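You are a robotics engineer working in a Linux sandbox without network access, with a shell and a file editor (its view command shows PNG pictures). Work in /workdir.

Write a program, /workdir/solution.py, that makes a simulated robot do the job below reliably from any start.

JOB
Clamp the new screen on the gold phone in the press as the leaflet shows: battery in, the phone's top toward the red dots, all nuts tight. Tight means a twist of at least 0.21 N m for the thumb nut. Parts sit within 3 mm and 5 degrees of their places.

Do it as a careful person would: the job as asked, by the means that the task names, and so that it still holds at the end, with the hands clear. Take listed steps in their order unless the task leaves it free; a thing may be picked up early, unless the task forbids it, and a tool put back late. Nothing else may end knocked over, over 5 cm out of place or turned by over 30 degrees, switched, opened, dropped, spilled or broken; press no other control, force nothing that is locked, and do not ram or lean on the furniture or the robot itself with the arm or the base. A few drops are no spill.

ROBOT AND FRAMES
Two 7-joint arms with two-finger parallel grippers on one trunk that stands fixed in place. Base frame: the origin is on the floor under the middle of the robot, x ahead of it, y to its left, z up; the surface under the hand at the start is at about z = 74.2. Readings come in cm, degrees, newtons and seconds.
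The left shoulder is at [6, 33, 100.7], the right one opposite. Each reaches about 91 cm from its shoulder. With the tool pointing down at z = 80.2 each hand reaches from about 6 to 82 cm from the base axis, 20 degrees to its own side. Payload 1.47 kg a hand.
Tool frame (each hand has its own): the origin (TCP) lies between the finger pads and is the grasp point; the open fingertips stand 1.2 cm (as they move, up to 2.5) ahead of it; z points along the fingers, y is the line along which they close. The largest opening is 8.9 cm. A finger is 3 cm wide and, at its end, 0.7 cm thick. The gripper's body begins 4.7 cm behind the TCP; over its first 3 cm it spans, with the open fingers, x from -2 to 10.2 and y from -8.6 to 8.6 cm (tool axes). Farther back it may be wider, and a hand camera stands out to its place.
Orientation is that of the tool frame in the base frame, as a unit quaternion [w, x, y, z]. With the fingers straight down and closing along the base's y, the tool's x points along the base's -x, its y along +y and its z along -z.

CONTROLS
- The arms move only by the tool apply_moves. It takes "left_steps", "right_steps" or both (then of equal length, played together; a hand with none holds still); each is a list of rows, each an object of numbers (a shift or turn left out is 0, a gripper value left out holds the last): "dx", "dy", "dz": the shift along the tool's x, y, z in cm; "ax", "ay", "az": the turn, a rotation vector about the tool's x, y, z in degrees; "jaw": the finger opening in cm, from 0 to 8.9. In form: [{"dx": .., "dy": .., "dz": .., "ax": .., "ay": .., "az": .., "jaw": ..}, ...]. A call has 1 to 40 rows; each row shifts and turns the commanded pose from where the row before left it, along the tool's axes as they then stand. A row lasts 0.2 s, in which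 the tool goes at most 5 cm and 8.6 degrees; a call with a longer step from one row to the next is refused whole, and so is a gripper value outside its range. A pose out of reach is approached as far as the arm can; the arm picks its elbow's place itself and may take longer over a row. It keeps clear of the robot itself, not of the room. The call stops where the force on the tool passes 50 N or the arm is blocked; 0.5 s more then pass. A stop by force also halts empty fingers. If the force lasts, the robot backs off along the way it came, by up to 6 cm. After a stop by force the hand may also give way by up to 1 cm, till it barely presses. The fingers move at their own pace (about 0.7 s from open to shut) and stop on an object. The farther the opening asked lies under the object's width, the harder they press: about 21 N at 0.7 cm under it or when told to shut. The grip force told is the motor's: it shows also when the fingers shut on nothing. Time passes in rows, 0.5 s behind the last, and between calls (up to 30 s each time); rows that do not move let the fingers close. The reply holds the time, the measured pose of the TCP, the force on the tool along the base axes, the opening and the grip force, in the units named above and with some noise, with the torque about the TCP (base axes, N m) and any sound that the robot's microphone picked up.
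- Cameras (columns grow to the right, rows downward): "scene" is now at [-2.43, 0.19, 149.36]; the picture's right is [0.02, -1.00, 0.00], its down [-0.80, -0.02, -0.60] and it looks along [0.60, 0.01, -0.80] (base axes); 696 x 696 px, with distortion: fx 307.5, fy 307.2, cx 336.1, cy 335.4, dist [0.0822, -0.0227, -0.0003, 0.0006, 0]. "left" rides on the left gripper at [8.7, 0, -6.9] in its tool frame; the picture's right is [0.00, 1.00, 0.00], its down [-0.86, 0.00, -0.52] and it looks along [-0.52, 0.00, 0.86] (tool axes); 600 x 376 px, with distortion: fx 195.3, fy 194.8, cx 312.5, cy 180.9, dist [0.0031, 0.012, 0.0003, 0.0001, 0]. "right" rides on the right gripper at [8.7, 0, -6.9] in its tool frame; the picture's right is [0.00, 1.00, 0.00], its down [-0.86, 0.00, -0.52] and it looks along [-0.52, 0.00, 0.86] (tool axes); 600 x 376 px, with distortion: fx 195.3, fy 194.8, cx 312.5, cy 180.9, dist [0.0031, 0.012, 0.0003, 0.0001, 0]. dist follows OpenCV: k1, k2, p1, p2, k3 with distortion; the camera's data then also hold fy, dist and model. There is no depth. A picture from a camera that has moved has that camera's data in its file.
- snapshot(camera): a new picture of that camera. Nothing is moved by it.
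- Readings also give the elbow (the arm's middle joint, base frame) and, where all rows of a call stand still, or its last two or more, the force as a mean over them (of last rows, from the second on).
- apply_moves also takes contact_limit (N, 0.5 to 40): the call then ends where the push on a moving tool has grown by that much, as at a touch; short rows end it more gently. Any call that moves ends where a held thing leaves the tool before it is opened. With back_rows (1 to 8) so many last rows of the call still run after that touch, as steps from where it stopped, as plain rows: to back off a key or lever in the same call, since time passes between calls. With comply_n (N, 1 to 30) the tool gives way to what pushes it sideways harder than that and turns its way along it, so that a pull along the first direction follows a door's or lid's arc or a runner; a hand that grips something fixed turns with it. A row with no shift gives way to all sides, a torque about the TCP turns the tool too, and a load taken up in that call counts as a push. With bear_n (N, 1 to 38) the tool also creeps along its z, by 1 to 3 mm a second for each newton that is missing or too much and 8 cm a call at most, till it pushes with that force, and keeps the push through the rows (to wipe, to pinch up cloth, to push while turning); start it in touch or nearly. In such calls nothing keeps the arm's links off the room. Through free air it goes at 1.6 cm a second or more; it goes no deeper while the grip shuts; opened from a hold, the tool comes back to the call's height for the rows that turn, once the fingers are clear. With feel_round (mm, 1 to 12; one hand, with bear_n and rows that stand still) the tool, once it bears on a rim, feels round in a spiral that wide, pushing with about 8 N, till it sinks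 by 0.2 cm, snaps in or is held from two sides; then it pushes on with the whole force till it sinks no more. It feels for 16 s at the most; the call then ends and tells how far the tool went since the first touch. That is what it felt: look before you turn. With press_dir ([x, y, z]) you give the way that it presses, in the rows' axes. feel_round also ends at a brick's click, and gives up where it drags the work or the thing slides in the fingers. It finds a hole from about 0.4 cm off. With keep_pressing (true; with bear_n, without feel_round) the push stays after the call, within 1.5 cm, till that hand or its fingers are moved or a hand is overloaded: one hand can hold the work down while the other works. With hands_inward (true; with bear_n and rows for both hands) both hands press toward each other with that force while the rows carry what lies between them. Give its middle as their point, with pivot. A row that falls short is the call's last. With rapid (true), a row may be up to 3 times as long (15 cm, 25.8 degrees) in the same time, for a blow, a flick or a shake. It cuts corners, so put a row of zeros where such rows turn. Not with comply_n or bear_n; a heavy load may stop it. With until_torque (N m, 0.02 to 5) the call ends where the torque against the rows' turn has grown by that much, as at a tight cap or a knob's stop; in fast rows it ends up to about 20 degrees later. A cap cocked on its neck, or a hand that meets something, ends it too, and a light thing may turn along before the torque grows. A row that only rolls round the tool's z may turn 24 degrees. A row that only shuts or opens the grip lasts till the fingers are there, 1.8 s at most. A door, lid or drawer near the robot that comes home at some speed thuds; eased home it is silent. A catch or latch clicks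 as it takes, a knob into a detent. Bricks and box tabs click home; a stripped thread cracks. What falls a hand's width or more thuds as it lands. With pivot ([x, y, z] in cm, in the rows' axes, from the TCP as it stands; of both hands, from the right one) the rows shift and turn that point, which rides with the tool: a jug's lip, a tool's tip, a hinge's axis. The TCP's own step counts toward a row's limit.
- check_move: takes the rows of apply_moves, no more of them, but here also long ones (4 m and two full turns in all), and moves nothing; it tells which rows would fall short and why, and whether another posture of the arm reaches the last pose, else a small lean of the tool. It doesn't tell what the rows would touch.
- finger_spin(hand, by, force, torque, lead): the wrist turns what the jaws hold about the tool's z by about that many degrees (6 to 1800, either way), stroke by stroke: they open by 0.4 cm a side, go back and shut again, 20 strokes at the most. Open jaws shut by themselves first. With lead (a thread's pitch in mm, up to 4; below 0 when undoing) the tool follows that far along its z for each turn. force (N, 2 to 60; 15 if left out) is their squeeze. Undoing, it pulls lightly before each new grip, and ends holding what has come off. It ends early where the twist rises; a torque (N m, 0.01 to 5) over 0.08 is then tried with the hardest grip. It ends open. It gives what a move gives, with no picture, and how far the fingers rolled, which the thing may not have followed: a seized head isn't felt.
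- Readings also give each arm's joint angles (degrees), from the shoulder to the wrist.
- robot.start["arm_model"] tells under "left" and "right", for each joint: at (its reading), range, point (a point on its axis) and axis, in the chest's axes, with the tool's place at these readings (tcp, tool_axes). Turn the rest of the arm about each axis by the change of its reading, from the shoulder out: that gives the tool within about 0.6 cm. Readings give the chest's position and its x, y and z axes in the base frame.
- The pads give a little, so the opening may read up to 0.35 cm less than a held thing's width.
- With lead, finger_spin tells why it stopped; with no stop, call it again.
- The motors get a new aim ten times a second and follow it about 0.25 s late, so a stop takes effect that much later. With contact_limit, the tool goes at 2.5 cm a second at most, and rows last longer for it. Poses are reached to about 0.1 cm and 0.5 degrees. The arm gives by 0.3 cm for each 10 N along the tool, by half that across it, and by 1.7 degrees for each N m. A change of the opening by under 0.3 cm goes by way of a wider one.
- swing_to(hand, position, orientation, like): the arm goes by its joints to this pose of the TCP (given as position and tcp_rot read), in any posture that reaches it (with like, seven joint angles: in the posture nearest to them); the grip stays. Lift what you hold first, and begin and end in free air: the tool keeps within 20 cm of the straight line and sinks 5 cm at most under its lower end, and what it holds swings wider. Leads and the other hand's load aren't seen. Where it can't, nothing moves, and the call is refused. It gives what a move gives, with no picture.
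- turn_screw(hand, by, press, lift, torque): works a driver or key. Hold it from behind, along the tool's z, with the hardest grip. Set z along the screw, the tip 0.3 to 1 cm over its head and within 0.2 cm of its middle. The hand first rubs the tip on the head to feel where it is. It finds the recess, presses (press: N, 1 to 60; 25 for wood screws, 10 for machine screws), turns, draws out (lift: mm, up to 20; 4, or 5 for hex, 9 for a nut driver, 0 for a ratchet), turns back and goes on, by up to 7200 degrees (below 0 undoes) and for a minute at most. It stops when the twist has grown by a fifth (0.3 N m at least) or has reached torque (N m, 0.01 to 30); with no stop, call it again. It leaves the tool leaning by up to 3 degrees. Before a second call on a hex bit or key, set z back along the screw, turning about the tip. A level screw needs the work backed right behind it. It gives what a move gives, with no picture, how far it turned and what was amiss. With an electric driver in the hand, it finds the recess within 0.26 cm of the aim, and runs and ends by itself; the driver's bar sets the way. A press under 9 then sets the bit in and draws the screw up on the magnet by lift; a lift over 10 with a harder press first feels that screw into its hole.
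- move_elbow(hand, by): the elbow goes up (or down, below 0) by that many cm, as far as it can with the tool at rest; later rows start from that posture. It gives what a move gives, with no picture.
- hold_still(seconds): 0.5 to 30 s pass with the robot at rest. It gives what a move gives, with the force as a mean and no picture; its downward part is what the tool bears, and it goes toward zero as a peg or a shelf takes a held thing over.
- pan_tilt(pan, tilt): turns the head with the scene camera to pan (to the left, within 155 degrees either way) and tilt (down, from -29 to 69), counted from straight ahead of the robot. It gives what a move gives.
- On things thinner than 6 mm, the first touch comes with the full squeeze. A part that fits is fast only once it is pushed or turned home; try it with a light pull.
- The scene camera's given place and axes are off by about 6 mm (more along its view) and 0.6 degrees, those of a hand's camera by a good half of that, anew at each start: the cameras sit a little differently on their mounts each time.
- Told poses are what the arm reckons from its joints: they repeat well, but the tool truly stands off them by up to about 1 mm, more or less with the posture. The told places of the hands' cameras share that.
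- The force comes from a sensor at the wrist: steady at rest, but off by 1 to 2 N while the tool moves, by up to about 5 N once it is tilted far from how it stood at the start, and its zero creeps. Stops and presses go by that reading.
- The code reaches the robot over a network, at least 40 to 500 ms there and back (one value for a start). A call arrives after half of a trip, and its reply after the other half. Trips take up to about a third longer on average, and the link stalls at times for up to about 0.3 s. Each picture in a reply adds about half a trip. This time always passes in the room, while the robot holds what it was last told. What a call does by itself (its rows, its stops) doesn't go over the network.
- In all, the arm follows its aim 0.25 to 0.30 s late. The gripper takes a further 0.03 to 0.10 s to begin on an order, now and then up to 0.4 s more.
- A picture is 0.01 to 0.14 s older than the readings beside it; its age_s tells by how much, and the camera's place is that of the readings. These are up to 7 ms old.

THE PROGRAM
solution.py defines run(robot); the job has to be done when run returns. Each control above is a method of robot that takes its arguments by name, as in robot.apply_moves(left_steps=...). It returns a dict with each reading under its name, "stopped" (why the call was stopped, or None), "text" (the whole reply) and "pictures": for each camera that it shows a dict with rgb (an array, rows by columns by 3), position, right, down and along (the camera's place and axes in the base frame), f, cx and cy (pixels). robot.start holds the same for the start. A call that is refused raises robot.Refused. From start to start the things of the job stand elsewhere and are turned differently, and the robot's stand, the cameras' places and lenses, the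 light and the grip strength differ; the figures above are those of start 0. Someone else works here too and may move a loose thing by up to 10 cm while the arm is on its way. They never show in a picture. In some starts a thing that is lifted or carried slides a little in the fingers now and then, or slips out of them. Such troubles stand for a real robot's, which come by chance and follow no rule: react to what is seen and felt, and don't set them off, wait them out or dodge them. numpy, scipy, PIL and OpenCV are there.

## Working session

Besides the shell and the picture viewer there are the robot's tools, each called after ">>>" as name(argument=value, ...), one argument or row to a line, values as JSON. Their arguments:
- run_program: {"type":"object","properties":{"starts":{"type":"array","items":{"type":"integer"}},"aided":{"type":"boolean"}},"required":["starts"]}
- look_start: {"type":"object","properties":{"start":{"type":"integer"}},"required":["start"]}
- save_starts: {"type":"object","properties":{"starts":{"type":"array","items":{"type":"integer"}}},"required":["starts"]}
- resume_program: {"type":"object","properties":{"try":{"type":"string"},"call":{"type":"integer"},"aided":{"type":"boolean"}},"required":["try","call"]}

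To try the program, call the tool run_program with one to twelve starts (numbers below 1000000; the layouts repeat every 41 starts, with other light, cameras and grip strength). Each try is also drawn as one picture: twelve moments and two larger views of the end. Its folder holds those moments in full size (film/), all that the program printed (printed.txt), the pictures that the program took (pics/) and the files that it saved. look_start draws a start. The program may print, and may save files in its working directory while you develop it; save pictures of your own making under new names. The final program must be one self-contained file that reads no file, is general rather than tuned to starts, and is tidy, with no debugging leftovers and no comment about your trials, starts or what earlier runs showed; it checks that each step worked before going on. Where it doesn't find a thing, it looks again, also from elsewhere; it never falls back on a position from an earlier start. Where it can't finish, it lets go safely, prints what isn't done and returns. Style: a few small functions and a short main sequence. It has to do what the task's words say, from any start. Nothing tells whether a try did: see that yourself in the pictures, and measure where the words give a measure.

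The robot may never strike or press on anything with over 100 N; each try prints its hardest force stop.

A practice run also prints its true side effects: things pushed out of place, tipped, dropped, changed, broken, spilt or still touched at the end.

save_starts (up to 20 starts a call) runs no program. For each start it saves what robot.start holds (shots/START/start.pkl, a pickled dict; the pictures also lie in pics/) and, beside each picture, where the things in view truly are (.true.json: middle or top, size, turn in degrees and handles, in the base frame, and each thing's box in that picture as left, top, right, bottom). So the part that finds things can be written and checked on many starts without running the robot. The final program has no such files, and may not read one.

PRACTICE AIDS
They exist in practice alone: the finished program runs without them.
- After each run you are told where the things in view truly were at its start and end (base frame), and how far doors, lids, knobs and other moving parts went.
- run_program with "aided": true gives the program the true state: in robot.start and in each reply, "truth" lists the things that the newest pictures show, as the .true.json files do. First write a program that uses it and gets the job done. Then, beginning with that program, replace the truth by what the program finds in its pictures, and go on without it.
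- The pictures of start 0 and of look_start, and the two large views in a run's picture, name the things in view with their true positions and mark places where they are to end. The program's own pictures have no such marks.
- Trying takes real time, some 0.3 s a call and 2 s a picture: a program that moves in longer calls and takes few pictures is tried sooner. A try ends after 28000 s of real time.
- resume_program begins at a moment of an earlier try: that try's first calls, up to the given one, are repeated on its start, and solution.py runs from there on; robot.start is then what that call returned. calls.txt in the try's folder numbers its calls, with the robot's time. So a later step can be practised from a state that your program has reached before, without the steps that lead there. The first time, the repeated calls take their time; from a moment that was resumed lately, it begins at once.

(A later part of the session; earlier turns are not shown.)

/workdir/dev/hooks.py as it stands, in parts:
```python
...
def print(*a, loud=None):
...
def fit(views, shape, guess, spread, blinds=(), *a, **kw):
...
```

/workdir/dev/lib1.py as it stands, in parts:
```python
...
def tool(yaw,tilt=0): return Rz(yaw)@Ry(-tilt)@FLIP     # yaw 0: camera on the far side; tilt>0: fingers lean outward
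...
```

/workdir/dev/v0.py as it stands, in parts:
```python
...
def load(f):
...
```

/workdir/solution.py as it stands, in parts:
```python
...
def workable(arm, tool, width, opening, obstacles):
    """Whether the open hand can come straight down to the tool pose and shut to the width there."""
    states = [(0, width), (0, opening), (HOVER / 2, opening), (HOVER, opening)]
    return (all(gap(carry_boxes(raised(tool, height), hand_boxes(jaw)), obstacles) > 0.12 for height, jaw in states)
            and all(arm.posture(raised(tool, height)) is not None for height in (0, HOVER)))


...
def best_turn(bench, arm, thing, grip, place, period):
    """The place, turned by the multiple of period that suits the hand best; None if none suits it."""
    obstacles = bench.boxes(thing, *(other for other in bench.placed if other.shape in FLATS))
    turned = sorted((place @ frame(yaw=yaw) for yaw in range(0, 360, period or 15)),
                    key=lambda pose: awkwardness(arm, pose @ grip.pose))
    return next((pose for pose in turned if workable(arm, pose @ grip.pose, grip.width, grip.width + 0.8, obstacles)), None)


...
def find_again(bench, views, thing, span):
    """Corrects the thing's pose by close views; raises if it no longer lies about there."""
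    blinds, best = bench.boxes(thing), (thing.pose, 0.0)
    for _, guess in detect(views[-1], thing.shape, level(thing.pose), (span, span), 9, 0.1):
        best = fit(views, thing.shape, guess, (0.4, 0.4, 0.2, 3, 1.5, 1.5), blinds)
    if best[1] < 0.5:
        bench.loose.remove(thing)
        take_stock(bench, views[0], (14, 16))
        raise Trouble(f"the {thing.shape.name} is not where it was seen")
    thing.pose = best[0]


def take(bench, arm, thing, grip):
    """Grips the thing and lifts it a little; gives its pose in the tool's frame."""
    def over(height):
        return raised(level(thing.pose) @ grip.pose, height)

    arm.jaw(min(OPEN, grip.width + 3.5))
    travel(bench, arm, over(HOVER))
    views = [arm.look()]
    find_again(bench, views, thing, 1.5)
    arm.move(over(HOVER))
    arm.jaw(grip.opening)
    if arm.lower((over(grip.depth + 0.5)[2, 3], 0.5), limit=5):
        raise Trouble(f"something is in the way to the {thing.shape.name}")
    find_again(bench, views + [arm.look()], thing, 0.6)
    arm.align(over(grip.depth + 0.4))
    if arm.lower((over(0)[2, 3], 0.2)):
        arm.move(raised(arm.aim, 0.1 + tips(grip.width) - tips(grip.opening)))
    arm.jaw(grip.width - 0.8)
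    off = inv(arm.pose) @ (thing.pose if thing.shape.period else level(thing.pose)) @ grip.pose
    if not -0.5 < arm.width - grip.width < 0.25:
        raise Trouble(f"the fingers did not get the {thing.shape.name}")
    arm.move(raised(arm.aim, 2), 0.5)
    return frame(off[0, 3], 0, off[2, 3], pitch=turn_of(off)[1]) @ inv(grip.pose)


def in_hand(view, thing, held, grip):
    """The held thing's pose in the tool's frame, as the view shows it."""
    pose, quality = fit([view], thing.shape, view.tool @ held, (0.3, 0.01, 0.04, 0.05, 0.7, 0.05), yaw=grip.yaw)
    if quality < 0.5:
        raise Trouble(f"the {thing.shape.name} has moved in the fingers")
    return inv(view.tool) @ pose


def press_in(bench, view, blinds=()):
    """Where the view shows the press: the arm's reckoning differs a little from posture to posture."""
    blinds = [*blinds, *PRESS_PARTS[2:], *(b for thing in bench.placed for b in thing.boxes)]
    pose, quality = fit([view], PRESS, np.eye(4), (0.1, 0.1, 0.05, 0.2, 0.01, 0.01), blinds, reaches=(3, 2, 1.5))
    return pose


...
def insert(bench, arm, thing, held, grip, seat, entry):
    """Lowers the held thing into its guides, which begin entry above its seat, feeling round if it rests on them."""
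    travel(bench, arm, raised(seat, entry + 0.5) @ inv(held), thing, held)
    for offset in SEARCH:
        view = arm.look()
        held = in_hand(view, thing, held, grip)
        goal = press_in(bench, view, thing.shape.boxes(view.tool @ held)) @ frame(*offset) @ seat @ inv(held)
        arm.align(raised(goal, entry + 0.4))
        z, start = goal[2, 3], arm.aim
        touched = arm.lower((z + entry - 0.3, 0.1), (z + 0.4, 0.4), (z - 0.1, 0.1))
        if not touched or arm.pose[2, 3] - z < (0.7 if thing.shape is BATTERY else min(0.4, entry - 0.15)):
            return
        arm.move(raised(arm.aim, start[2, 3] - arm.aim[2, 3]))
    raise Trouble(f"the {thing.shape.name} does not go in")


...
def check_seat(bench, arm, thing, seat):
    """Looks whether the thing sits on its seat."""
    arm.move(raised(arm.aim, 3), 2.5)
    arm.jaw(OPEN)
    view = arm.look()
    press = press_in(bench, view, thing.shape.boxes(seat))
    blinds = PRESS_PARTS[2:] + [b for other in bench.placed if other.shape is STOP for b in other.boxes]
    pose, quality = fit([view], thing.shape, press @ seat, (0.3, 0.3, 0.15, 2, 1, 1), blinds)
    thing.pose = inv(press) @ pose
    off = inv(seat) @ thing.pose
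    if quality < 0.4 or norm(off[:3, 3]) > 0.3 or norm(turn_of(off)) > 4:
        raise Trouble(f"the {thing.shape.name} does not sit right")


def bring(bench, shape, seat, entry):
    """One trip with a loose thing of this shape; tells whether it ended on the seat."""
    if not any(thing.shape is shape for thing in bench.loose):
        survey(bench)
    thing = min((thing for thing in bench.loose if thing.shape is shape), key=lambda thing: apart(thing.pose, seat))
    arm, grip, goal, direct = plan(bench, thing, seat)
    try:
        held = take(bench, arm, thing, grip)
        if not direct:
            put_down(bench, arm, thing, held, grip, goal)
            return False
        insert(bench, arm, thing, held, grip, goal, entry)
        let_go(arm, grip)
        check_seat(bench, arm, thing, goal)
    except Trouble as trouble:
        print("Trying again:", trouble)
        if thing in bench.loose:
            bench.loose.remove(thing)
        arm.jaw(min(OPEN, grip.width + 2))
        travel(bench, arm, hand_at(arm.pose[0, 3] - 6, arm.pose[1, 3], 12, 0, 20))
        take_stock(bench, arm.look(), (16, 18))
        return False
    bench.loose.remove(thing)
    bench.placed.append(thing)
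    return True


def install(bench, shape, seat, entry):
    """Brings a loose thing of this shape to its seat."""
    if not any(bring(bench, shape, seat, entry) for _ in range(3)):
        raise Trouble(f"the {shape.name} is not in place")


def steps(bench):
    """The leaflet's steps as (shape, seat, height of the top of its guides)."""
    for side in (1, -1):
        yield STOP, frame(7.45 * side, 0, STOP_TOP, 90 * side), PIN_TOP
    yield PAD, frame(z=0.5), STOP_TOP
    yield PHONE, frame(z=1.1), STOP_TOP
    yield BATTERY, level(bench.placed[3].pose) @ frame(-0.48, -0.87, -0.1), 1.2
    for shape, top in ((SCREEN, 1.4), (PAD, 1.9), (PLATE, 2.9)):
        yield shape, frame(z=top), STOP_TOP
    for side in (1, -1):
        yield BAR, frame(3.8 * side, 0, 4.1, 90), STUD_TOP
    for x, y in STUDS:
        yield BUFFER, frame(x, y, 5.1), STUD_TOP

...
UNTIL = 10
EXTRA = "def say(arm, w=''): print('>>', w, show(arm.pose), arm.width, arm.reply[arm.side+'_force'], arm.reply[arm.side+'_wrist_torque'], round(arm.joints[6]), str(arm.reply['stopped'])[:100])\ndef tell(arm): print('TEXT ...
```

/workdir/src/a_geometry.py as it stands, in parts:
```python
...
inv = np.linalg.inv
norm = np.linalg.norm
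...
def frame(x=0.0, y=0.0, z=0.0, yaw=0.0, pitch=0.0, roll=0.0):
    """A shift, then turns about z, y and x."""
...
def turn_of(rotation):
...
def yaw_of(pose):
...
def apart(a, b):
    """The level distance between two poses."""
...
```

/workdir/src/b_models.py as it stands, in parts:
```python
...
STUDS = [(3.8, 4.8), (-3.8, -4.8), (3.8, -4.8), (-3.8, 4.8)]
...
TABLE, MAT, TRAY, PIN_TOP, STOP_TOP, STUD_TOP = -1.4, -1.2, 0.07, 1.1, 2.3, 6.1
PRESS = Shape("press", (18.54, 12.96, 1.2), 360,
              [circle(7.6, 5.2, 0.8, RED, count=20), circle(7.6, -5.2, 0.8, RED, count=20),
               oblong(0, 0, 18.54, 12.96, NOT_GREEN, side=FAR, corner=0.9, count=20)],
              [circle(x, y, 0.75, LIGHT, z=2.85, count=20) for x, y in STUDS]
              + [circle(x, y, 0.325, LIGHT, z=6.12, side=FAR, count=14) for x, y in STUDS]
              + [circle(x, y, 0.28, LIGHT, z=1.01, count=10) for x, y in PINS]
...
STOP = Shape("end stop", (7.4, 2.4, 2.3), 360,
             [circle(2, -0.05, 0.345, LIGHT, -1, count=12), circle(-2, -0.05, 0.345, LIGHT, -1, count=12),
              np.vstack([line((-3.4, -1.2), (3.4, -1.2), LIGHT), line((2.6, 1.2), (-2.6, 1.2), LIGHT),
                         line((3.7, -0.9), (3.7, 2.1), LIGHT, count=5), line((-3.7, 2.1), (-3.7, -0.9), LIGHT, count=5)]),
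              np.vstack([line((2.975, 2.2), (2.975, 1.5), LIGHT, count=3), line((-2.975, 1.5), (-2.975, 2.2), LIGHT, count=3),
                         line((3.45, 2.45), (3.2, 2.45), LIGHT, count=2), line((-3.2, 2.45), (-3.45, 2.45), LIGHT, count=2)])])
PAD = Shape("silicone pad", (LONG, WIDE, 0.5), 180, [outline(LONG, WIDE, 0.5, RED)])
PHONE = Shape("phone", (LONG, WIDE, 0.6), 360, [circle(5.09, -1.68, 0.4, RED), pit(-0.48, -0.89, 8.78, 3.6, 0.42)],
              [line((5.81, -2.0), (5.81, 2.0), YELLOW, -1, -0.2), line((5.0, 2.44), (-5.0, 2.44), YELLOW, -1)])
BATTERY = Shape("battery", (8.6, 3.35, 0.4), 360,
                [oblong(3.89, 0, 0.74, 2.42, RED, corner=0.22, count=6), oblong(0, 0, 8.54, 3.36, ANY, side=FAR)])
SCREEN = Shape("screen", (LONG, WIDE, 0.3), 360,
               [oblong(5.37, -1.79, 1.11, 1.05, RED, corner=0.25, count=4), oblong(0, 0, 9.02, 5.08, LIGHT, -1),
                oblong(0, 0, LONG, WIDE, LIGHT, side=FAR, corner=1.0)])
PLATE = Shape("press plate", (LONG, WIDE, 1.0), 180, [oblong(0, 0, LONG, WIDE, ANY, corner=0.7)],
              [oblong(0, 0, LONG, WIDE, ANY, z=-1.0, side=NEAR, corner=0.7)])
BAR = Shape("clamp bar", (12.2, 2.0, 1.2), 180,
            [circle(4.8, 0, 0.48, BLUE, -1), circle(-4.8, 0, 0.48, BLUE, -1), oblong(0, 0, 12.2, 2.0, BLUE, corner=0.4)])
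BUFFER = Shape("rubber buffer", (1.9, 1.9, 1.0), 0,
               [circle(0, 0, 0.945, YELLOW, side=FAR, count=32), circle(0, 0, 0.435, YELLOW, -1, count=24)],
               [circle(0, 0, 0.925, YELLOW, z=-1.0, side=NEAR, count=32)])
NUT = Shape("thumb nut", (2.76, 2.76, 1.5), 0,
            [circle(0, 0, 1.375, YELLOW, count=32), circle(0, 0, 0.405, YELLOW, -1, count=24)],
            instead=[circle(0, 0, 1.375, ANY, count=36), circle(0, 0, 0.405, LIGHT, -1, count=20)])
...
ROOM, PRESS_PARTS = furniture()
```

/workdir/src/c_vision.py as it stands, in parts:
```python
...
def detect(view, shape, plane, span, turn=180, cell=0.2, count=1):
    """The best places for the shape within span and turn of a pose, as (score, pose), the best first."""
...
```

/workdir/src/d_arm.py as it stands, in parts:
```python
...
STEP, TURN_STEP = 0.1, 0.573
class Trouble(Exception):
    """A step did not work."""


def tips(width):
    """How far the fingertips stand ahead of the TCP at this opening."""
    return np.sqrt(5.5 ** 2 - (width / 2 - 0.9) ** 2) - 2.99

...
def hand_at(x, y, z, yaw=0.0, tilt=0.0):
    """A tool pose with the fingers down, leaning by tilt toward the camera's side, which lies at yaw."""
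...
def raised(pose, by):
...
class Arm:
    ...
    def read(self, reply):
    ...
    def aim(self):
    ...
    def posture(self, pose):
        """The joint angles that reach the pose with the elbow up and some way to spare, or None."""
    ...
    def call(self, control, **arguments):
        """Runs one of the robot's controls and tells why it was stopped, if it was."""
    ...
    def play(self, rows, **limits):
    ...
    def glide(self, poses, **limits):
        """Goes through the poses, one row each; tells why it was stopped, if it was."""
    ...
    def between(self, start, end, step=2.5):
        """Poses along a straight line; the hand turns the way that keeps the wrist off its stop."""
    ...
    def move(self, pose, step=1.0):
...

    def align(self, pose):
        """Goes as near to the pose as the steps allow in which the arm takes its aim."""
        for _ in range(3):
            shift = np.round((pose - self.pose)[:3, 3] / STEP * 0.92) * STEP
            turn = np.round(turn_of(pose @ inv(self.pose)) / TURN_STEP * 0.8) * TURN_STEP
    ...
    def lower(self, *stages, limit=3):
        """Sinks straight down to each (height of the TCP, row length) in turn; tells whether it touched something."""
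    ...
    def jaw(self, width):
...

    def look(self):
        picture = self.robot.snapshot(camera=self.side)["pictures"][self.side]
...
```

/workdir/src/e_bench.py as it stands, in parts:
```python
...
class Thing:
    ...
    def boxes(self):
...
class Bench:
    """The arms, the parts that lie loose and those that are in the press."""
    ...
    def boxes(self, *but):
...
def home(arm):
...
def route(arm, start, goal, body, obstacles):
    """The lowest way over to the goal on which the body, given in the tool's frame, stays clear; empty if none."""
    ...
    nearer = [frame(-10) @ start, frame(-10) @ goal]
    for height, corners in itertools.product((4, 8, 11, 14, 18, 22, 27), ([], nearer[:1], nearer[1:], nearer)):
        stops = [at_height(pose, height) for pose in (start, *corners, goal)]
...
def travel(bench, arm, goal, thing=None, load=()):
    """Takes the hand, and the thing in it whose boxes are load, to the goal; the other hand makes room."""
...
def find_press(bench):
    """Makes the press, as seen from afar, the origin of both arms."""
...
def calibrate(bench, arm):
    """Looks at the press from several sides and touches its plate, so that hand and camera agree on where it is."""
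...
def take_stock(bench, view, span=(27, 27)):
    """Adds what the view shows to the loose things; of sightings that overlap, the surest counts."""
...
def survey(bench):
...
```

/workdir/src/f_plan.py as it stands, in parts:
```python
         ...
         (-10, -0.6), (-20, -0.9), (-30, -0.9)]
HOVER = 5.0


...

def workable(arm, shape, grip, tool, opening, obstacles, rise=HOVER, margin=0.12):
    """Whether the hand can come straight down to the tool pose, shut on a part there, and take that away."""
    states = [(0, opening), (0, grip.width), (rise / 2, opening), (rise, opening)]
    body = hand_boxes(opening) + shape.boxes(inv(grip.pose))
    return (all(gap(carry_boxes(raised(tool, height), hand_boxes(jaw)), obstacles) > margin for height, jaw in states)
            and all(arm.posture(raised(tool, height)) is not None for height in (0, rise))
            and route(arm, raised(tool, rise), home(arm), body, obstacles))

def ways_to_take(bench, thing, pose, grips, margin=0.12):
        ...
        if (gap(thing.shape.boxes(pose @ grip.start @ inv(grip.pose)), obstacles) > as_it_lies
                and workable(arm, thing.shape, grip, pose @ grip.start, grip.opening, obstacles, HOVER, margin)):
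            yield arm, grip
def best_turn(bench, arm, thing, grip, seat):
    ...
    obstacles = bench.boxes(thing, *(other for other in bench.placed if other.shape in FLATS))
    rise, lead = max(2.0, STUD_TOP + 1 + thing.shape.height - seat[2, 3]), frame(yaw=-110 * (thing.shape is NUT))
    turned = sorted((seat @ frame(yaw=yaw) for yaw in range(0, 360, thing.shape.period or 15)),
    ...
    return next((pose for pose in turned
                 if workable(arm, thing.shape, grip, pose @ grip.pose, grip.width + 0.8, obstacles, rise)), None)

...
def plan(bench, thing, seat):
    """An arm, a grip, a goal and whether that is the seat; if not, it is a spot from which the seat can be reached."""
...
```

```bash
cd /workdir && python - <<'E'
s=open('src/e_bench.py').read()
s=s.replace("(4, 8, 11, 14, 18, 22, 27)","(4, 6, 8, 9.5, 11, 14, 18, 22, 27)")
open('src/e_bench.py','w').write(s)
s=open('src/f_plan.py').read()
s=s.replace("route(arm, raised(tool, rise), home(arm), body, obstacles)","route(arm, raised(tool, 2), home(arm), body, obstacles)")
s=s.replace("obstacles, rise=HOVER, margin=0.12):","obstacles, margin=0.12):").replace("(rise / 2, opening), (rise, opening)]","(HOVER / 2, opening), (HOVER, opening)]").replace("for height in (0, rise))","for height in (0, HOVER))")
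s=s.replace("obstacles, HOVER, margin)","obstacles, margin)").replace("grip.width + 0.8, obstacles, rise))","grip.width + 0.8, obstacles))")
s=s.replace("rise, lead = max(2.0, STUD_TOP + 1 + thing.shape.height - seat[2, 3]), frame(yaw=-110 * (thing.shape is NUT))","lead = frame(yaw=-FIRST_TURN / 2 * (thing.shape is NUT))")
s=s.replace("HOVER = 5.0\n","HOVER, FIRST_TURN = 5.0, 200\n")
open('src/f_plan.py','w').write(s)
E
cat > src/g_steps.py <<'E'
# ---------------------------------------------------------------- taking and placing

SEARCH = [(0, 0), (0, 0), (0.1, 0), (-0.1, 0), (0, 0.1), (0, -0.1), (0.1, 0.1), (-0.1, -0.1), (0.1, -0.1), (-0.1, 0.1)]
NUT_TOP, PITCH, TORQUE = 6.55, 1.25, 0.3


def level(pose):
    return frame(*pose[:3, 3], yaw_of(pose))


def find_again(bench, views, thing, span):
    """Corrects the thing's pose by close views; raises if it no longer lies about there."""
    guesses = [thing.pose] + [pose for _, pose in detect(views[-1], thing.shape, level(thing.pose), (span, span), 9, 0.1)]
    pose, quality = max((fit(views, thing.shape, guess, (0.4, 0.4, 0.15, 3, 1.5, 1.5), bench.boxes(thing))
                         for guess in guesses), key=lambda result: result[1])
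    if quality < 0.5:
        raise Lost(f"the {thing.shape.name} is not where it was seen")
    thing.pose = pose


def take(bench, arm, thing, grip):
    """Grips the thing and lifts it a little; gives its pose in the tool's frame."""
    def over(height):
        return raised(lying @ grip.start, height)

    lying = level(thing.pose)
    arm.jaw(grip.opening)
    travel(bench, arm, over(HOVER))
    views = []
    for span, height, step, limit in ((1.5, grip.depth + 0.5, 0.5, 5), (0.6, 0, 0.2, 3)):
        views.append(arm.look())
        find_again(bench, views, thing, span)
        lying = level(thing.pose) if thing.shape.period else frame(*thing.pose[:3, 3], yaw_of(lying))
        arm.align(over(HOVER if height else grip.depth + 0.4), 0.3 if height else STEP)
        if arm.lower((over(height)[2, 3], step), limit=limit):
            arm.move(raised(arm.aim, 0.1 + tips(grip.width) - tips(grip.opening)))
        if arm.pose[2, 3] > over(height + 0.1 + 0.6 * grip.depth)[2, 3]:
            raise Trouble(f"something is in the way to the {thing.shape.name}")
    arm.jaw(grip.width - 0.8)
    if not -0.5 < arm.width - grip.width < 0.25:
        raise Trouble(f"the fingers did not get the {thing.shape.name}")
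    off = inv(arm.pose) @ (thing.pose if thing.shape.period else lying) @ grip.start
    arm.move(raised(arm.aim, 2), 0.5)
    return frame(off[0, 3], 0, off[2, 3], pitch=turn_of(off)[1]) @ inv(grip.pose)


def in_hand(view, thing, held, grip):
    """The held thing's pose in the tool's frame, as the view shows it; it may have slid or swung between the pads."""
    def tried(slide, swing):
        guess = view.tool @ held @ frame(yaw=grip.yaw) @ frame(slide, pitch=swing) @ frame(yaw=-grip.yaw)
        return fit([view], thing.shape, guess, (0.3, 0.01, 0.04, 0.05, 1.5, 0.05), yaw=grip.yaw)

    pose, quality = tried(0, 0)
    if quality < 0.65:
        pose, quality = max(itertools.starmap(tried, itertools.product(np.arange(-3, 4) * 0.4, range(-24, 25, 8))),
                            key=lambda result: result[1])
    off = inv(view.tool) @ pose @ grip.pose
    slide, swing = (0.3, 4) if thing.shape is NUT else (1.3, 9)
    if quality < 0.5 or abs(off[0, 3]) > slide or abs(turn_of(off)[1]) > swing:
        raise Trouble(f"the {thing.shape.name} has moved in the fingers")
    return inv(view.tool) @ pose


def press_in(bench, view, blinds=()):
    """Where the view shows the press: the arm's reckoning differs a little from posture to posture."""
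    blinds = [*blinds, *PRESS_PARTS[2:], *(b for thing in bench.placed for b in thing.boxes)]
    return fit([view], PRESS, np.eye(4), (0.1, 0.1, 0.05, 0.2, 0.01, 0.01), blinds, reaches=(3, 2, 1.5))[0]


def let_go(arm, grip):
    arm.jaw(grip.width + 0.8)
    arm.move(raised(arm.aim, 1 + grip.depth), 0.7)


def drop_in(arm, shape, z, entry):
    """Lowers the tool to the height z, with the part's guides beginning entry above that; tells whether it got there."""
    slack = 0.7 if shape is BATTERY else min(0.4, entry - 0.15)
    touched = arm.lower((z + entry - 0.3, 0.1), (z + 0.4, 0.4), (z - 0.1, 0.1))
    if touched and shape is BUFFER and arm.pose[2, 3] > z + entry - 0.6:
        arm.play([{}] * 3, bear_n=5, feel_round=4)
        touched = arm.pose[2, 3] < z + slack or arm.lower((z - 0.1, 0.15))
        slack = entry - 0.8
    return not touched or arm.pose[2, 3] < z + slack


def start_thread(arm, z):
    """Feels the nut onto the stud's tip and gives it a first turn; tells whether a light pull then meets the thread."""
    arm.lower((z - 0.8, 0.1))
    arm.play([{}] * 3, bear_n=5, feel_round=3)
    arm.play([{"az": 8}] * (FIRST_TURN // 8), bear_n=5)
    arm.move(raised(arm.aim, 0.1))
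    return bool(arm.glide(arm.between(arm.aim, raised(arm.aim, 0.6), 0.1), contact_limit=3))


def insert(bench, arm, thing, held, grip, seat, guides):
    """Brings the held thing over its guides, whose top is at the given height, and into them."""
    entry = guides + thing.shape.height - seat[2, 3]
    travel(bench, arm, raised(seat, entry + 0.5) @ inv(held), thing, thing.shape.boxes(held))
    for offset in SEARCH[:None if thing.shape.period else 3]:
        view = arm.look()
        held = in_hand(view, thing, held, grip)
        goal = press_in(bench, view, thing.shape.boxes(view.tool @ held)) @ frame(*offset) @ seat @ inv(held)
        arm.align(raised(goal, entry + 0.4))
        z, start = goal[2, 3], arm.aim
        if start_thread(arm, z + entry) if thing.shape is NUT else drop_in(arm, thing.shape, z, entry):
            return
        arm.move(raised(arm.aim, start[2, 3] - arm.aim[2, 3]))
        arm.move(start)
    raise Trouble(f"the {thing.shape.name} does not go in")


def tighten(arm, seat):
    """Turns the nut on this seat until it is tight."""
    for _ in range(6):
        arm.jaw(NUT.size[0] + 1.2)
        arm.align(hand_at(*seat[:2, 3], NUT_TOP - 0.95 + tips(NUT.size[0]), yaw_of(arm.pose)))
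        if "torque" in (arm.call("finger_spin", hand=arm.side, by=1800, lead=PITCH, torque=TORQUE) or ""):
            return
    raise Trouble("a thumb nut does not get tight")


def put_down(bench, arm, thing, grip, tool, load):
    """Sets the held thing down with the tool at about this pose, by touch."""
    travel(bench, arm, raised(tool, 2), thing, load)
    arm.lower((tool[2, 3] + 0.5, 0.3), (tool[2, 3] - 0.6, 0.15))
    thing.pose = level(tool @ inv(grip.pose))
    let_go(arm, grip)


def check_seat(bench, arm, thing, seat):
    """Looks whether the thing sits on its seat."""
    arm.move(raised(arm.aim, 3), 2.5)
    view = arm.look()
    press = press_in(bench, view, thing.shape.boxes(seat))
    blinds = PRESS_PARTS[2:] + [b for other in bench.placed if other.shape is STOP for b in other.boxes]
    pose, quality = fit([view], thing.shape, press @ seat, (0.3, 0.3, 0.15, 2, 1, 1), blinds)
    thing.pose = inv(press) @ pose
    off = inv(seat) @ thing.pose
    if quality < 0.4 or norm(off[:3, 3]) > 0.3 or norm(turn_of(off)[:3 if thing.shape.period else 2]) > 4:
        raise Lost(f"the {thing.shape.name} does not sit right")


def recover(bench, arm, thing, grip):
    """Puts back what the hand still holds; else looks where the thing has got to."""
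    if arm.holds(grip.width):
        hanging = thing.shape.boxes(frame(z=1.5) @ inv(grip.pose))
        put_down(bench, arm, thing, grip, level(thing.pose) @ grip.start, hanging)
        return
    bench.loose.remove(thing)
    arm.jaw(max(arm.width, grip.width + 0.8))
    travel(bench, arm, hand_at(min(5, arm.pose[0, 3]) - 6, max(-32, arm.pose[1, 3]), 14, 0, 20))
    take_stock(bench, arm.look(), (18, 20))


def bring(bench, shape, seat, guides):
    """One trip with a loose thing of this shape; tells whether it ended on the seat."""
    if not any(thing.shape is shape for thing in bench.loose):
        survey(bench)
    things = [thing for thing in bench.loose if thing.shape is shape]
    if not things:
        raise Trouble(f"no {shape.name} is to be seen")
    thing = min(things, key=lambda thing: apart(thing.pose, seat))
    arm, grip, goal, direct = plan(bench, thing, seat)
    try:
        held = take(bench, arm, thing, grip)
        if not direct:
            put_down(bench, arm, thing, grip, goal @ inv(held), shape.boxes(held))
            return False
        insert(bench, arm, thing, held, grip, goal, guides)
        if shape is NUT:
            tighten(arm, goal)
        let_go(arm, grip)
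        check_seat(bench, arm, thing, goal)
    except Trouble as trouble:
        print("Trying again:", trouble)
        recover(bench, arm, thing, grip)
        return False
    bench.loose.remove(thing)
    bench.placed.append(thing)
    return True


def install(bench, shape, seat, guides):
    """Brings a loose thing of this shape to its seat."""
    if not any(bring(bench, shape, seat, guides) for _ in range(5)):
        raise Trouble(f"the {shape.name} is not in place")


def steps(bench):
    """The leaflet's steps as (shape, seat, height of the top of its guides)."""
    for side in (1, -1):
        yield STOP, frame(7.45 * side, 0, STOP_TOP, 90 * side), PIN_TOP
    yield PAD, frame(z=0.5), STOP_TOP
    yield PHONE, frame(z=1.1), STOP_TOP
    yield BATTERY, level(bench.placed[3].pose) @ frame(-0.48, -0.87, -0.1), 1.2
    for shape, top in ((SCREEN, 1.4), (PAD, 1.9), (PLATE, 2.9)):
        yield shape, frame(z=top), STOP_TOP
    for side in (1, -1):
        yield BAR, frame(3.8 * side, 0, 4.1, 90), STUD_TOP
    for shape, top in ((BUFFER, 5.1), (NUT, NUT_TOP)):
        for x, y in STUDS:
            yield shape, frame(x, y, top), STUD_TOP


def park(bench):
    for arm in bench.arms:
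        if apart(arm.pose, home(arm)) > 2:
            travel(bench, arm, home(arm))


def run(robot):
    bench = Bench(robot)
    try:
        find_press(bench)
        for arm in bench.arms:
            calibrate(bench, arm)
        survey(bench)
        for shape, seat, guides in steps(bench):
            install(bench, shape, seat, guides)
    except Trouble as trouble:
        print("The job is not done:", trouble)
    park(bench)
E
python - <<'E'
s=open('/workdir/src/d_arm.py').read()
s=s.replace('''    """A step did not work."""
''','''    """A step did not work."""


class Lost(Trouble):
    """A thing is not where it should be."""
''')
s=s.replace('''    def align(self, pose):
        """Goes as near to the pose as the steps allow in which the arm takes its aim."""
        for _ in range(3):
''','''    def align(self, pose, slack=STEP):
        """Goes as near to the pose as the steps allow in which the arm takes its aim."""
        for _ in range(3 if slack == STEP else 1):
''')
s=s.replace('''    def look(self):''','''    def holds(self, width):
        return self.reply[self.side + "_grasp_force"] > 4 and self.width > width - 0.55

    def look(self):''')
open('/workdir/src/d_arm.py','w').write(s)
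E
python dev/t3.py 2 5 6 8 | sed 's/pad:l0 pho:l0 bat:l0 scr:l0 pad:l0 pla:l0/-/'; python dev/build.py until 2
```

```text
2 [62.1  0.5] 8 sto:l0 sto:r0 - bar:r8s bar:r0 buf:r0o buf:r0 buf:r0 buf:r0 nut:r0>l0 nut:r0
5 [62.7 -0.1] 30 sto:r8 sto:r0 - bar:r0 bar:r0 buf:l0 buf:r16 buf:r24>r0 buf:r0 nut:r8>l0 nut:r0 nut:r0
6 [59.4 15.8] 9 sto:l0 sto:r0o - bar:l0 bar:r0 buf:l0 buf:r0 buf:l0 buf:l0 nut:l0 nut:r0 nut:r0>l0
8 [63.   4.7] 8 sto:l0 sto:r0 - bar:l0 bar:r0 buf:l0 buf:r0 buf:r0 buf:r0 nut:r0>l0 nut:r0 nut:r0 nut:r16>r0
1131 lines
```

>>> run_program(
  starts=[2,3,6,9],
)

```text
start 2: the program crashed; ended at 174 s after 89 calls; force stops 0; side effects: none; picture: runs/015_start2/film.png
truly, at the start (base frame, cm): end stop middle [51.8, -17.6, 75.3], turned -40.0 degrees; end stop middle [46.3, 3.0, 75.1], turned -126.0 degrees; silicone pad middle [53.3, 17.4, 75.7], turned -99.0 degrees; silicone pad middle [69.1, 14.9, 75.7], turned -99.0 degrees; open phone middle [54.7, 26.3, 75.7], turned -99.0 degrees; flat battery pack middle [56.1, 35.1, 75.6], turned -99.0 degrees; new screen middle [70.5, 23.8, 75.6], turned -99.0 degrees; press plate middle [71.9, 32.7, 76.0], turned -99.0 degrees; clamp bar middle [37.8, -20.5, 74.6], turned -8.0 degrees; clamp bar middle [74.8, -9.5, 74.8], turned -80.0 degrees; rubber buffer middle [51.2, -33.6, 74.7], turned 173.0 degrees; rubber buffer middle [56.6, -35.3, 74.7], turned 8.0 degrees; rubber buffer middle [56.3, -26.5, 74.7], turned 117.0 degrees; rubber buffer middle [35.2, -26.5, 74.5], turned 135.0 degrees; thumb nut middle [64.7, -28.4, 74.9], turned 77.0 degrees; thumb nut middle [60.9, -14.4, 74.9], turned 37.0 degrees
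truly, at the end (base frame, cm): end stop middle [56.1, -0.5, 76.5], turned 90.0 degrees; end stop middle [69.8, -0.5, 76.5], turned -90.0 degrees; silicone pad middle [53.3, 17.4, 75.7], turned -99.0 degrees; silicone pad middle [69.1, 14.9, 75.7], turned -99.0 degrees; open phone middle [54.7, 26.3, 75.7], turned -99.0 degrees; flat battery pack middle [56.1, 35.1, 75.6], turned -99.0 degrees; new screen middle [70.5, 23.8, 75.6], turned -99.0 degrees; press plate middle [71.9, 32.7, 76.0], turned -99.0 degrees; clamp bar middle [37.8, -20.5, 74.6], turned -8.0 degrees; clamp bar middle [74.8, -9.5, 74.8], turned -80.0 degrees; rubber buffer middle [51.2, -33.6, 74.7], turned 173.0 degrees; rubber buffer middle [56.6, -35.3, 74.7], turned 8.0 degrees; rubber buffer middle [56.3, -26.5, 74.7], turned 117.0 degrees; rubber buffer middle [35.2, -26.5, 74.5], turned 135.0 degrees; thumb nut middle [64.7, -28.4, 74.9], turned 77.0 degrees; thumb nut middle [60.9, -14.4, 74.9], turned 37.0 degrees
end call 89 real 214
Traceback (most recent call last):
  File "solution.py", line 1124, in run
    _run(robot)
    ~~~~^^^^^^^
  File "solution.py", line 1024, in run
    for shape, seat, guides in steps(bench):
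                               ~~~~~^^^^^^^
  File "solution.py", line 1001, in steps
    yield BATTERY, level(bench.placed[3].pose) @ frame(-0.48, -0.87, -0.1), 1.2
                         ~~~~~~~~~~~~^^^
IndexError: list index out of range

start 3: the program crashed; ended at 53 s after 23 calls; force stops 0; side effects: none; picture: runs/015_start3/film.png
truly, at the start (base frame, cm): end stop middle [58.1, -26.6, 75.3], turned -102.0 degrees; end stop middle [44.1, -4.0, 75.3], turned -170.0 degrees; silicone pad middle [54.4, 11.4, 75.7], turned -92.0 degrees; silicone pad middle [70.4, 10.9, 75.7], turned -92.0 degrees; open phone middle [54.7, 20.4, 75.8], turned -92.0 degrees; flat battery pack middle [55.0, 29.4, 75.7], turned -92.0 degrees; new screen middle [70.7, 19.9, 75.6], turned -92.0 degrees; press plate middle [71.0, 28.9, 76.0], turned -92.0 degrees; clamp bar middle [77.6, -46.5, 74.8], turned -6.0 degrees; clamp bar middle [70.5, -21.6, 74.8], turned -83.0 degrees; rubber buffer middle [46.9, -29.0, 74.7], turned -70.0 degrees; rubber buffer middle [52.2, -15.2, 74.7], turned -17.0 degrees; rubber buffer middle [45.4, -15.0, 74.7], turned -134.0 degrees; rubber buffer middle [83.5, -32.4, 74.5], turned 80.0 degrees; thumb nut middle [35.6, -14.8, 74.7], turned 81.0 degrees; thumb nut middle [65.2, -44.4, 74.9], turned -161.0 degrees
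truly, at the end (base frame, cm): end stop middle [58.1, -26.6, 75.3], turned -102.0 degrees; end stop middle [44.1, -4.0, 75.3], turned -170.0 degrees; silicone pad middle [54.4, 11.4, 75.7], turned -92.0 degrees; silicone pad middle [70.4, 10.9, 75.7], turned -92.0 degrees; open phone middle [54.7, 20.4, 75.8], turned -92.0 degrees; flat battery pack middle [55.0, 29.4, 75.7], turned -92.0 degrees; new screen middle [70.7, 19.9, 75.6], turned -92.0 degrees; press plate middle [71.0, 28.9, 76.0], turned -92.0 degrees; clamp bar middle [77.6, -46.5, 74.8], turned -6.0 degrees; clamp bar middle [70.5, -21.6, 74.8], turned -83.0 degrees; rubber buffer middle [46.9, -29.0, 74.7], turned -70.0 degrees; rubber buffer middle [52.2, -15.2, 74.7], turned -17.0 degrees; rubber buffer middle [45.4, -15.0, 74.7], turned -134.0 degrees; rubber buffer middle [83.5, -32.4, 74.5], turned 80.0 degrees; thumb nut middle [35.6, -14.8, 74.7], turned 81.0 degrees; thumb nut middle [72.1, -0.1, 74.9], turned -156.0 degrees
  !! calibrate: stopped in row 15 (left hand): the arm was blocked (forearm on something outside); the commanded pose is now the measured one
The job is not done: stopped in row 15 (left hand): the arm was blocked (forearm on something outside); the commanded pose is now the measured one
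end call 23 real 57
Traceback (most recent call last):
  File "solution.py", line 1124, in run
    _run(robot)
    ~~~~^^^^^^^
  File "solution.py", line 1028, in run
    park(bench)
    ~~~~^^^^^^^
  File "solution.py", line 1014, in park
    travel(bench, arm, home(arm))
    ~~~~~~^^^^^^^^^^^^^^^^^^^^^^^
  File "solution.py", line 593, in travel
    raise Trouble(arm.reply["stopped"])
<run_path>.Trouble: stopped in row 3 (left hand): the arm was blocked (forearm on something outside); the commanded pose is now the measured one

start 6: the program crashed; ended at 181 s after 89 calls; force stops 0; side effects: none; picture: runs/015_start6/film.png
truly, at the start (base frame, cm): end stop middle [51.9, -19.2, 75.3], turned -87.0 degrees; end stop middle [62.5, -22.5, 75.3], turned -21.0 degrees; silicone pad middle [42.3, 29.7, 75.6], turned -83.0 degrees; silicone pad middle [58.2, 31.5, 75.7], turned -83.0 degrees; open phone middle [41.3, 38.6, 75.7], turned -83.0 degrees; flat battery pack middle [40.3, 47.6, 75.6], turned -83.0 degrees; new screen middle [57.2, 40.5, 75.6], turned -83.0 degrees; press plate middle [56.1, 49.4, 76.0], turned -83.0 degrees; clamp bar middle [66.3, 2.6, 74.8], turned -125.0 degrees; clamp bar middle [27.9, 0.3, 74.6], turned -109.0 degrees; rubber buffer middle [41.3, 9.9, 74.5], turned 112.0 degrees; rubber buffer middle [57.1, -3.3, 74.7], turned 138.0 degrees; rubber buffer middle [42.6, -8.5, 74.5], turned -127.0 degrees; rubber buffer middle [43.7, 2.8, 74.5], turned 142.0 degrees; thumb nut middle [67.1, -11.5, 74.9], turned 165.0 degrees; thumb nut middle [59.2, -9.6, 74.9], turned 33.0 degrees
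truly, at the end (base frame, cm): end stop middle [64.8, 14.5, 76.5], turned -89.0 degrees; end stop middle [51.2, 14.5, 76.5], turned 90.0 degrees; silicone pad middle [42.3, 29.7, 75.6], turned -83.0 degrees; silicone pad middle [58.2, 31.5, 75.7], turned -83.0 degrees; open phone middle [41.3, 38.6, 75.7], turned -83.0 degrees; flat battery pack middle [40.3, 47.6, 75.6], turned -83.0 degrees; new screen middle [57.2, 40.5, 75.6], turned -83.0 degrees; press plate middle [56.1, 49.4, 76.0], turned -83.0 degrees; clamp bar middle [66.3, 2.6, 74.8], turned -125.0 degrees; clamp bar middle [27.9, 0.3, 74.6], turned -109.0 degrees; rubber buffer middle [41.3, 9.9, 74.5], turned 112.0 degrees; rubber buffer middle [57.1, -3.3, 74.7], turned 138.0 degrees; rubber buffer middle [42.6, -8.5, 74.5], turned -127.0 degrees; rubber buffer middle [43.7, 2.8, 74.5], turned 142.0 degrees; thumb nut middle [67.1, -11.5, 74.9], turned 165.0 degrees; thumb nut middle [59.2, -9.6, 74.9], turned 33.0 degrees
end call 89 real 219
Traceback (most recent call last):
  File "solution.py", line 1124, in run
    _run(robot)
    ~~~~^^^^^^^
  File "solution.py", line 1024, in run
    for shape, seat, guides in steps(bench):
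                               ~~~~~^^^^^^^
  File "solution.py", line 1001, in steps
    yield BATTERY, level(bench.placed[3].pose) @ frame(-0.48, -0.87, -0.1), 1.2
                         ~~~~~~~~~~~~^^^
IndexError: list index out of range

start 9: the program ran to its end; ended at 185 s after 94 calls; force stops 0; side effects: none; picture: runs/015_start9/film.png
truly, at the start (base frame, cm): end stop middle [86.5, -25.6, 75.1], turned -131.0 degrees; end stop middle [61.6, -18.7, 75.3], turned -129.0 degrees; silicone pad middle [47.9, 20.5, 75.7], turned -77.0 degrees; silicone pad middle [63.5, 24.0, 75.7], turned -77.0 degrees; open phone middle [46.0, 29.2, 75.7], turned -77.0 degrees; flat battery pack middle [44.0, 38.0, 75.6], turned -77.0 degrees; new screen middle [61.6, 32.8, 75.6], turned -77.0 degrees; press plate middle [59.6, 41.5, 76.0], turned -77.0 degrees; clamp bar middle [69.5, -3.5, 74.8], turned 76.0 degrees; clamp bar middle [70.4, -18.6, 74.8], turned 113.0 degrees; rubber buffer middle [37.4, 6.4, 74.5], turned -131.0 degrees; rubber buffer middle [69.1, -31.9, 74.7], turned 39.0 degrees; rubber buffer middle [41.5, -0.7, 74.5], turned 143.0 degrees; rubber buffer middle [77.5, -23.3, 74.7], turned -9.0 degrees; thumb nut middle [63.2, -29.0, 74.9], turned 116.0 degrees; thumb nut middle [62.8, -6.1, 74.9], turned 47.0 degrees
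truly, at the end (base frame, cm): end stop middle [86.5, -25.6, 75.1], turned -131.0 degrees; end stop middle [64.8, 4.6, 76.5], turned -90.0 degrees; silicone pad middle [47.9, 20.5, 75.7], turned -77.0 degrees; silicone pad middle [63.5, 24.0, 75.7], turned -77.0 degrees; open phone middle [46.0, 29.2, 75.7], turned -77.0 degrees; flat battery pack middle [44.0, 38.0, 75.6], turned -77.0 degrees; new screen middle [61.6, 32.8, 75.6], turned -77.0 degrees; press plate middle [59.6, 41.5, 76.0], turned -77.0 degrees; clamp bar middle [69.5, -3.5, 74.8], turned 76.0 degrees; clamp bar middle [70.4, -18.6, 74.8], turned 113.0 degrees; rubber buffer middle [37.4, 6.4, 74.5], turned -131.0 degrees; rubber buffer middle [69.1, -31.9, 74.7], turned 39.0 degrees; rubber buffer middle [41.5, -0.7, 74.5], turned 143.0 degrees; rubber buffer middle [77.5, -23.3, 74.7], turned -9.0 degrees; thumb nut middle [63.2, -29.0, 74.9], turned 116.0 degrees; thumb nut middle [62.8, -6.1, 74.9], turned 47.0 degrees
The job is not done: no end stop is to be seen
end call 94 real 238
```

```bash
cd /workdir && stat -c '%y %n' solution.py runs/015_*/log.pkl; python - <<'E'
import pickle,numpy as np
L=pickle.load(open('runs/015_start3/log.pkl','rb'))
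for c in L['calls']: print(c[1][:130],c[4],c[5])
E
grep -n "stock\|calibrated" runs/015_start9/log.txt | head -30
```

```text
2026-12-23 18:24:44.572135358 +0000 solution.py
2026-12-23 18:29:57.526054458 +0000 runs/015_start2/log.pkl
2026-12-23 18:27:21.453983166 +0000 runs/015_start3/log.pkl
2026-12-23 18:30:02.759860222 +0000 runs/015_start6/log.pkl
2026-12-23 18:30:22.410775124 +0000 runs/015_start9/log.pkl
#1 t4 l swing_tofind_press/swing [ 37.98  31.01 101.99  -0.     0.26] w8.88 g0.1 F[-0.4, -0.3, 0.4] T[0.05, -0.06, 0.0] [  3.2 -31.1   0.4 136.9   0.   74.2   3.6] [-4.61, 33.6, 128.49]
#3 t9 r swing_tofind_press/swing [ 38.01 -30.95 101.96  -0.11   0.26] w8.88 g0.1 F[-0.2, 0.2, -0.1] T[-0.03, -0.03, 0.0] [ 3.700e+00 -3.090e+01  1.000e-01  1.367e+02 -2.000e-01  7.430e+01
  3.900e+00] [-4.49, -33.7, 128.5]
#5 t11 l swing_tofind_press/swing [ 51.98  13.95 102.04  -0.15  25.07] w8.88 g0.1 F[-0.5, -0.1, -0.2] T[0.02, -0.09, -0.01] [ 24.8 -11.6   1.1 128.6 -16.1  41.4  35.9] [5.3, 33.19, 130.5]
#7 t15 l calibrate/travel [ -3.99   3.05  24.01 -36.28  20.1 ] w8.88 g0.1 F[-0.3, -0.3, 0.2] T[0.06, -0.05, 0.02] [ 30.7   9.9   5.9 107.2  -1.2  42.8   0.8] [14.51, 27.29, 128.71]
#9 t20 l calibrate/travel [  -3.99    3.     13.99 -146.53    0.26] w8.88 g0.0 F[-0.2, -0.4, -0.3] T[0.07, -0.04, 0.0] [  20.6   29.9   19.7   90.3  -10.7   61.8 -103.4] [23.11, 24.7, 123.59]
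#11 t24 l calibrate/travel [ -3.98   3.02  13.99 -76.65   0.23] w8.88 g0.1 F[-0.2, -0.4, -0.3] T[0.06, -0.04, 0.0] [ 31.4  28.6   6.1  90.6  -3.   61.  -38.4] [21.59, 22.81, 123.91]
#13 t28 l calibrate/travel [-3.97  3.04 14.02  3.54  0.23] w8.88 g0.0 F[-0.5, 0.0, 0.3] T[0.01, -0.07, 0.0] [41.3 28.5 -6.2 90.7  3.6 60.9 37.8] [20.3, 21.19, 123.99]
#15 t32 l calibrate/travel [-3.99  2.98 14.   73.45  0.16] w8.88 g0.1 F[-0.3, -0.3, 0.2] T[0.06, -0.05, 0.0] [ 50.   29.5 -17.   90.5   9.6  61.4 104. ] [19.21, 19.62, 123.71]
#17 t35 l calibrate/jaw [-3.83  2.99 13.95 73.44  0.16] w0.0 g19.2 F[0.1, -0.6, -0.2] T[0.09, 0.01, 0.0] [ 50.   29.5 -17.   90.5   9.6  61.4 104. ] [19.28, 19.61, 123.69]
#18 t39 l calibrate/travel [-7.16  4.58  4.48  0.07  0.26] w0.0 g19.9 F[-0.1, -0.8, -0.2] T[0.12, -0.03, 0.0] [ 43.1  29.9  -6.7 105.6   5.   44.8  33.9] [20.4, 20.42, 123.47]
#19 t43 l calibrate/lower [-7.18  4.59  2.39  0.18  0.16] w0.0 g19.4 F[-0.3, -0.3, 0.3] T[0.07, -0.03, 0.0] STOP row 14 (left hand [ 42.8  32.1  -6.3 105.9   5.3  42.2  33.7] [21.1, 19.8, 122.72]
#20 t45 l calibrate/move [-7.24  4.64 11.45  0.18  0.26] w0.0 g19.1 F[-0.6, -0.3, -0.4] T[0.05, -0.09, 0.0] [ 43.1  23.4  -6.8 103.    3.6  53.8  34.8] [18.41, 22.2, 125.5]
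#21 t47 l calibrate/jaw [-7.22  4.63 11.44  0.18  0.16] w8.88 g0.0 F[-0.3, -0.5, -0.2] T[0.07, -0.06, -0.01] [ 43.1  23.4  -6.8 102.9   3.6  53.9  34.8] [18.41, 22.2, 125.5]
#22 t50 l calibrate/travel/travel [-16.94  28.84  22.84   0.07   0.16] w8.88 g0.1 F[-0.4, -0.5, 0.1] T[0.09, -0.08, 0.0] STOP row  [ 33.1 -21.9 -15.8 135.1  -6.2  66.2  21. ] [1.58, 37.58, 129.81]
#23 t53 l park/travel [-17.29  29.26  22.9   -0.39   0.65] w8.88 g0.0 F[-0.4, -0.1, 0.2] T[0.0, -0.07, 0.0] STOP row 3 (left hand) [ 27.9 -22.  -11.3 135.4  -4.8  66.9  19. ] [1.02, 36.8, 129.79]
20:  calibrated left [58.08  4.48 75.43  0.04  0.  ] [-0.09 -0.1   0.03] [ 0.04  0.37 -0.33] [0.96 0.99 1.05]
37:  calibrated right [58.15  4.57 75.46 -0.01  0.  ] [0.03 0.28 0.09] [ 0.02  0.01 -0.14] [0.98 0.99 1.03]
46:    stock battery [-13.93  33.46   0.41  13.27] 0.95
47:    stock clamp bar [ 12.39 -23.17  -0.01 -66.46] 0.95
48:    stock clamp bar [11.53 -8.1  -0.05 76.33] 0.88
49:    stock end stop [  4.05 -23.65   1.06  51.29] 0.98
50:    stock phone [-11.99  24.65   0.64  13.07] 0.73
51:    stock press plate [ 1.65 37.    0.92 12.72] 0.37
52:    stock rubber buffer [ 11.19 -36.44  -0.33   0.  ] 0.81
53:    stock rubber buffer [ 19.65 -27.92  -0.34   0.  ] 0.8
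54:    stock rubber buffer [-20.64   2.03  -0.34  -0.01] 0.8
55:    stock rubber buffer [-16.51  -5.1   -0.34   0.  ] 0.79
56:    stock screen [ 3.62 28.23  0.35 12.65] 0.92
57:    stock silicone pad [ 5.59 19.42  0.64 12.6 ] 0.86
58:    stock silicone pad [-10.04  15.91   0.5   12.51] 0.8
59:    stock thumb nut [ -9.92 -11.94   0.22   0.  ] 0.97
60:    stock thumb nut [  4.79 -10.56   0.24   0.  ] 0.97
61:    stock thumb nut [-12.37 -27.29   0.22   0.  ] 0.96
62:    stock thumb nut [  5.22 -33.59   0.24   0.  ] 0.96
107:    stock battery [-13.89  33.5    0.42  13.21] 0.95
108:    stock clamp bar [ 12.4  -23.19  -0.04 -66.45] 0.96
109:    stock clamp bar [11.57 -8.06 -0.06 76.08] 0.89
110:    stock phone [-11.99  24.67   0.63  13.08] 0.75
111:    stock press plate [ 1.68 37.03  0.94 12.77] 0.37
112:    stock rubber buffer [ 19.65 -27.93  -0.35   0.  ] 0.81
113:    stock rubber buffer [-16.48  -5.11  -0.33  -0.  ] 0.79
114:    stock rubber buffer [ 11.16 -36.48  -0.33   0.  ] 0.78
115:    stock rubber buffer [-20.57   1.94  -0.34   0.  ] 0.71
116:    stock screen [ 3.65 28.26  0.36 12.66] 0.91
117:    stock silicone pad [ 5.64 19.46  0.64 12.63] 0.85
```

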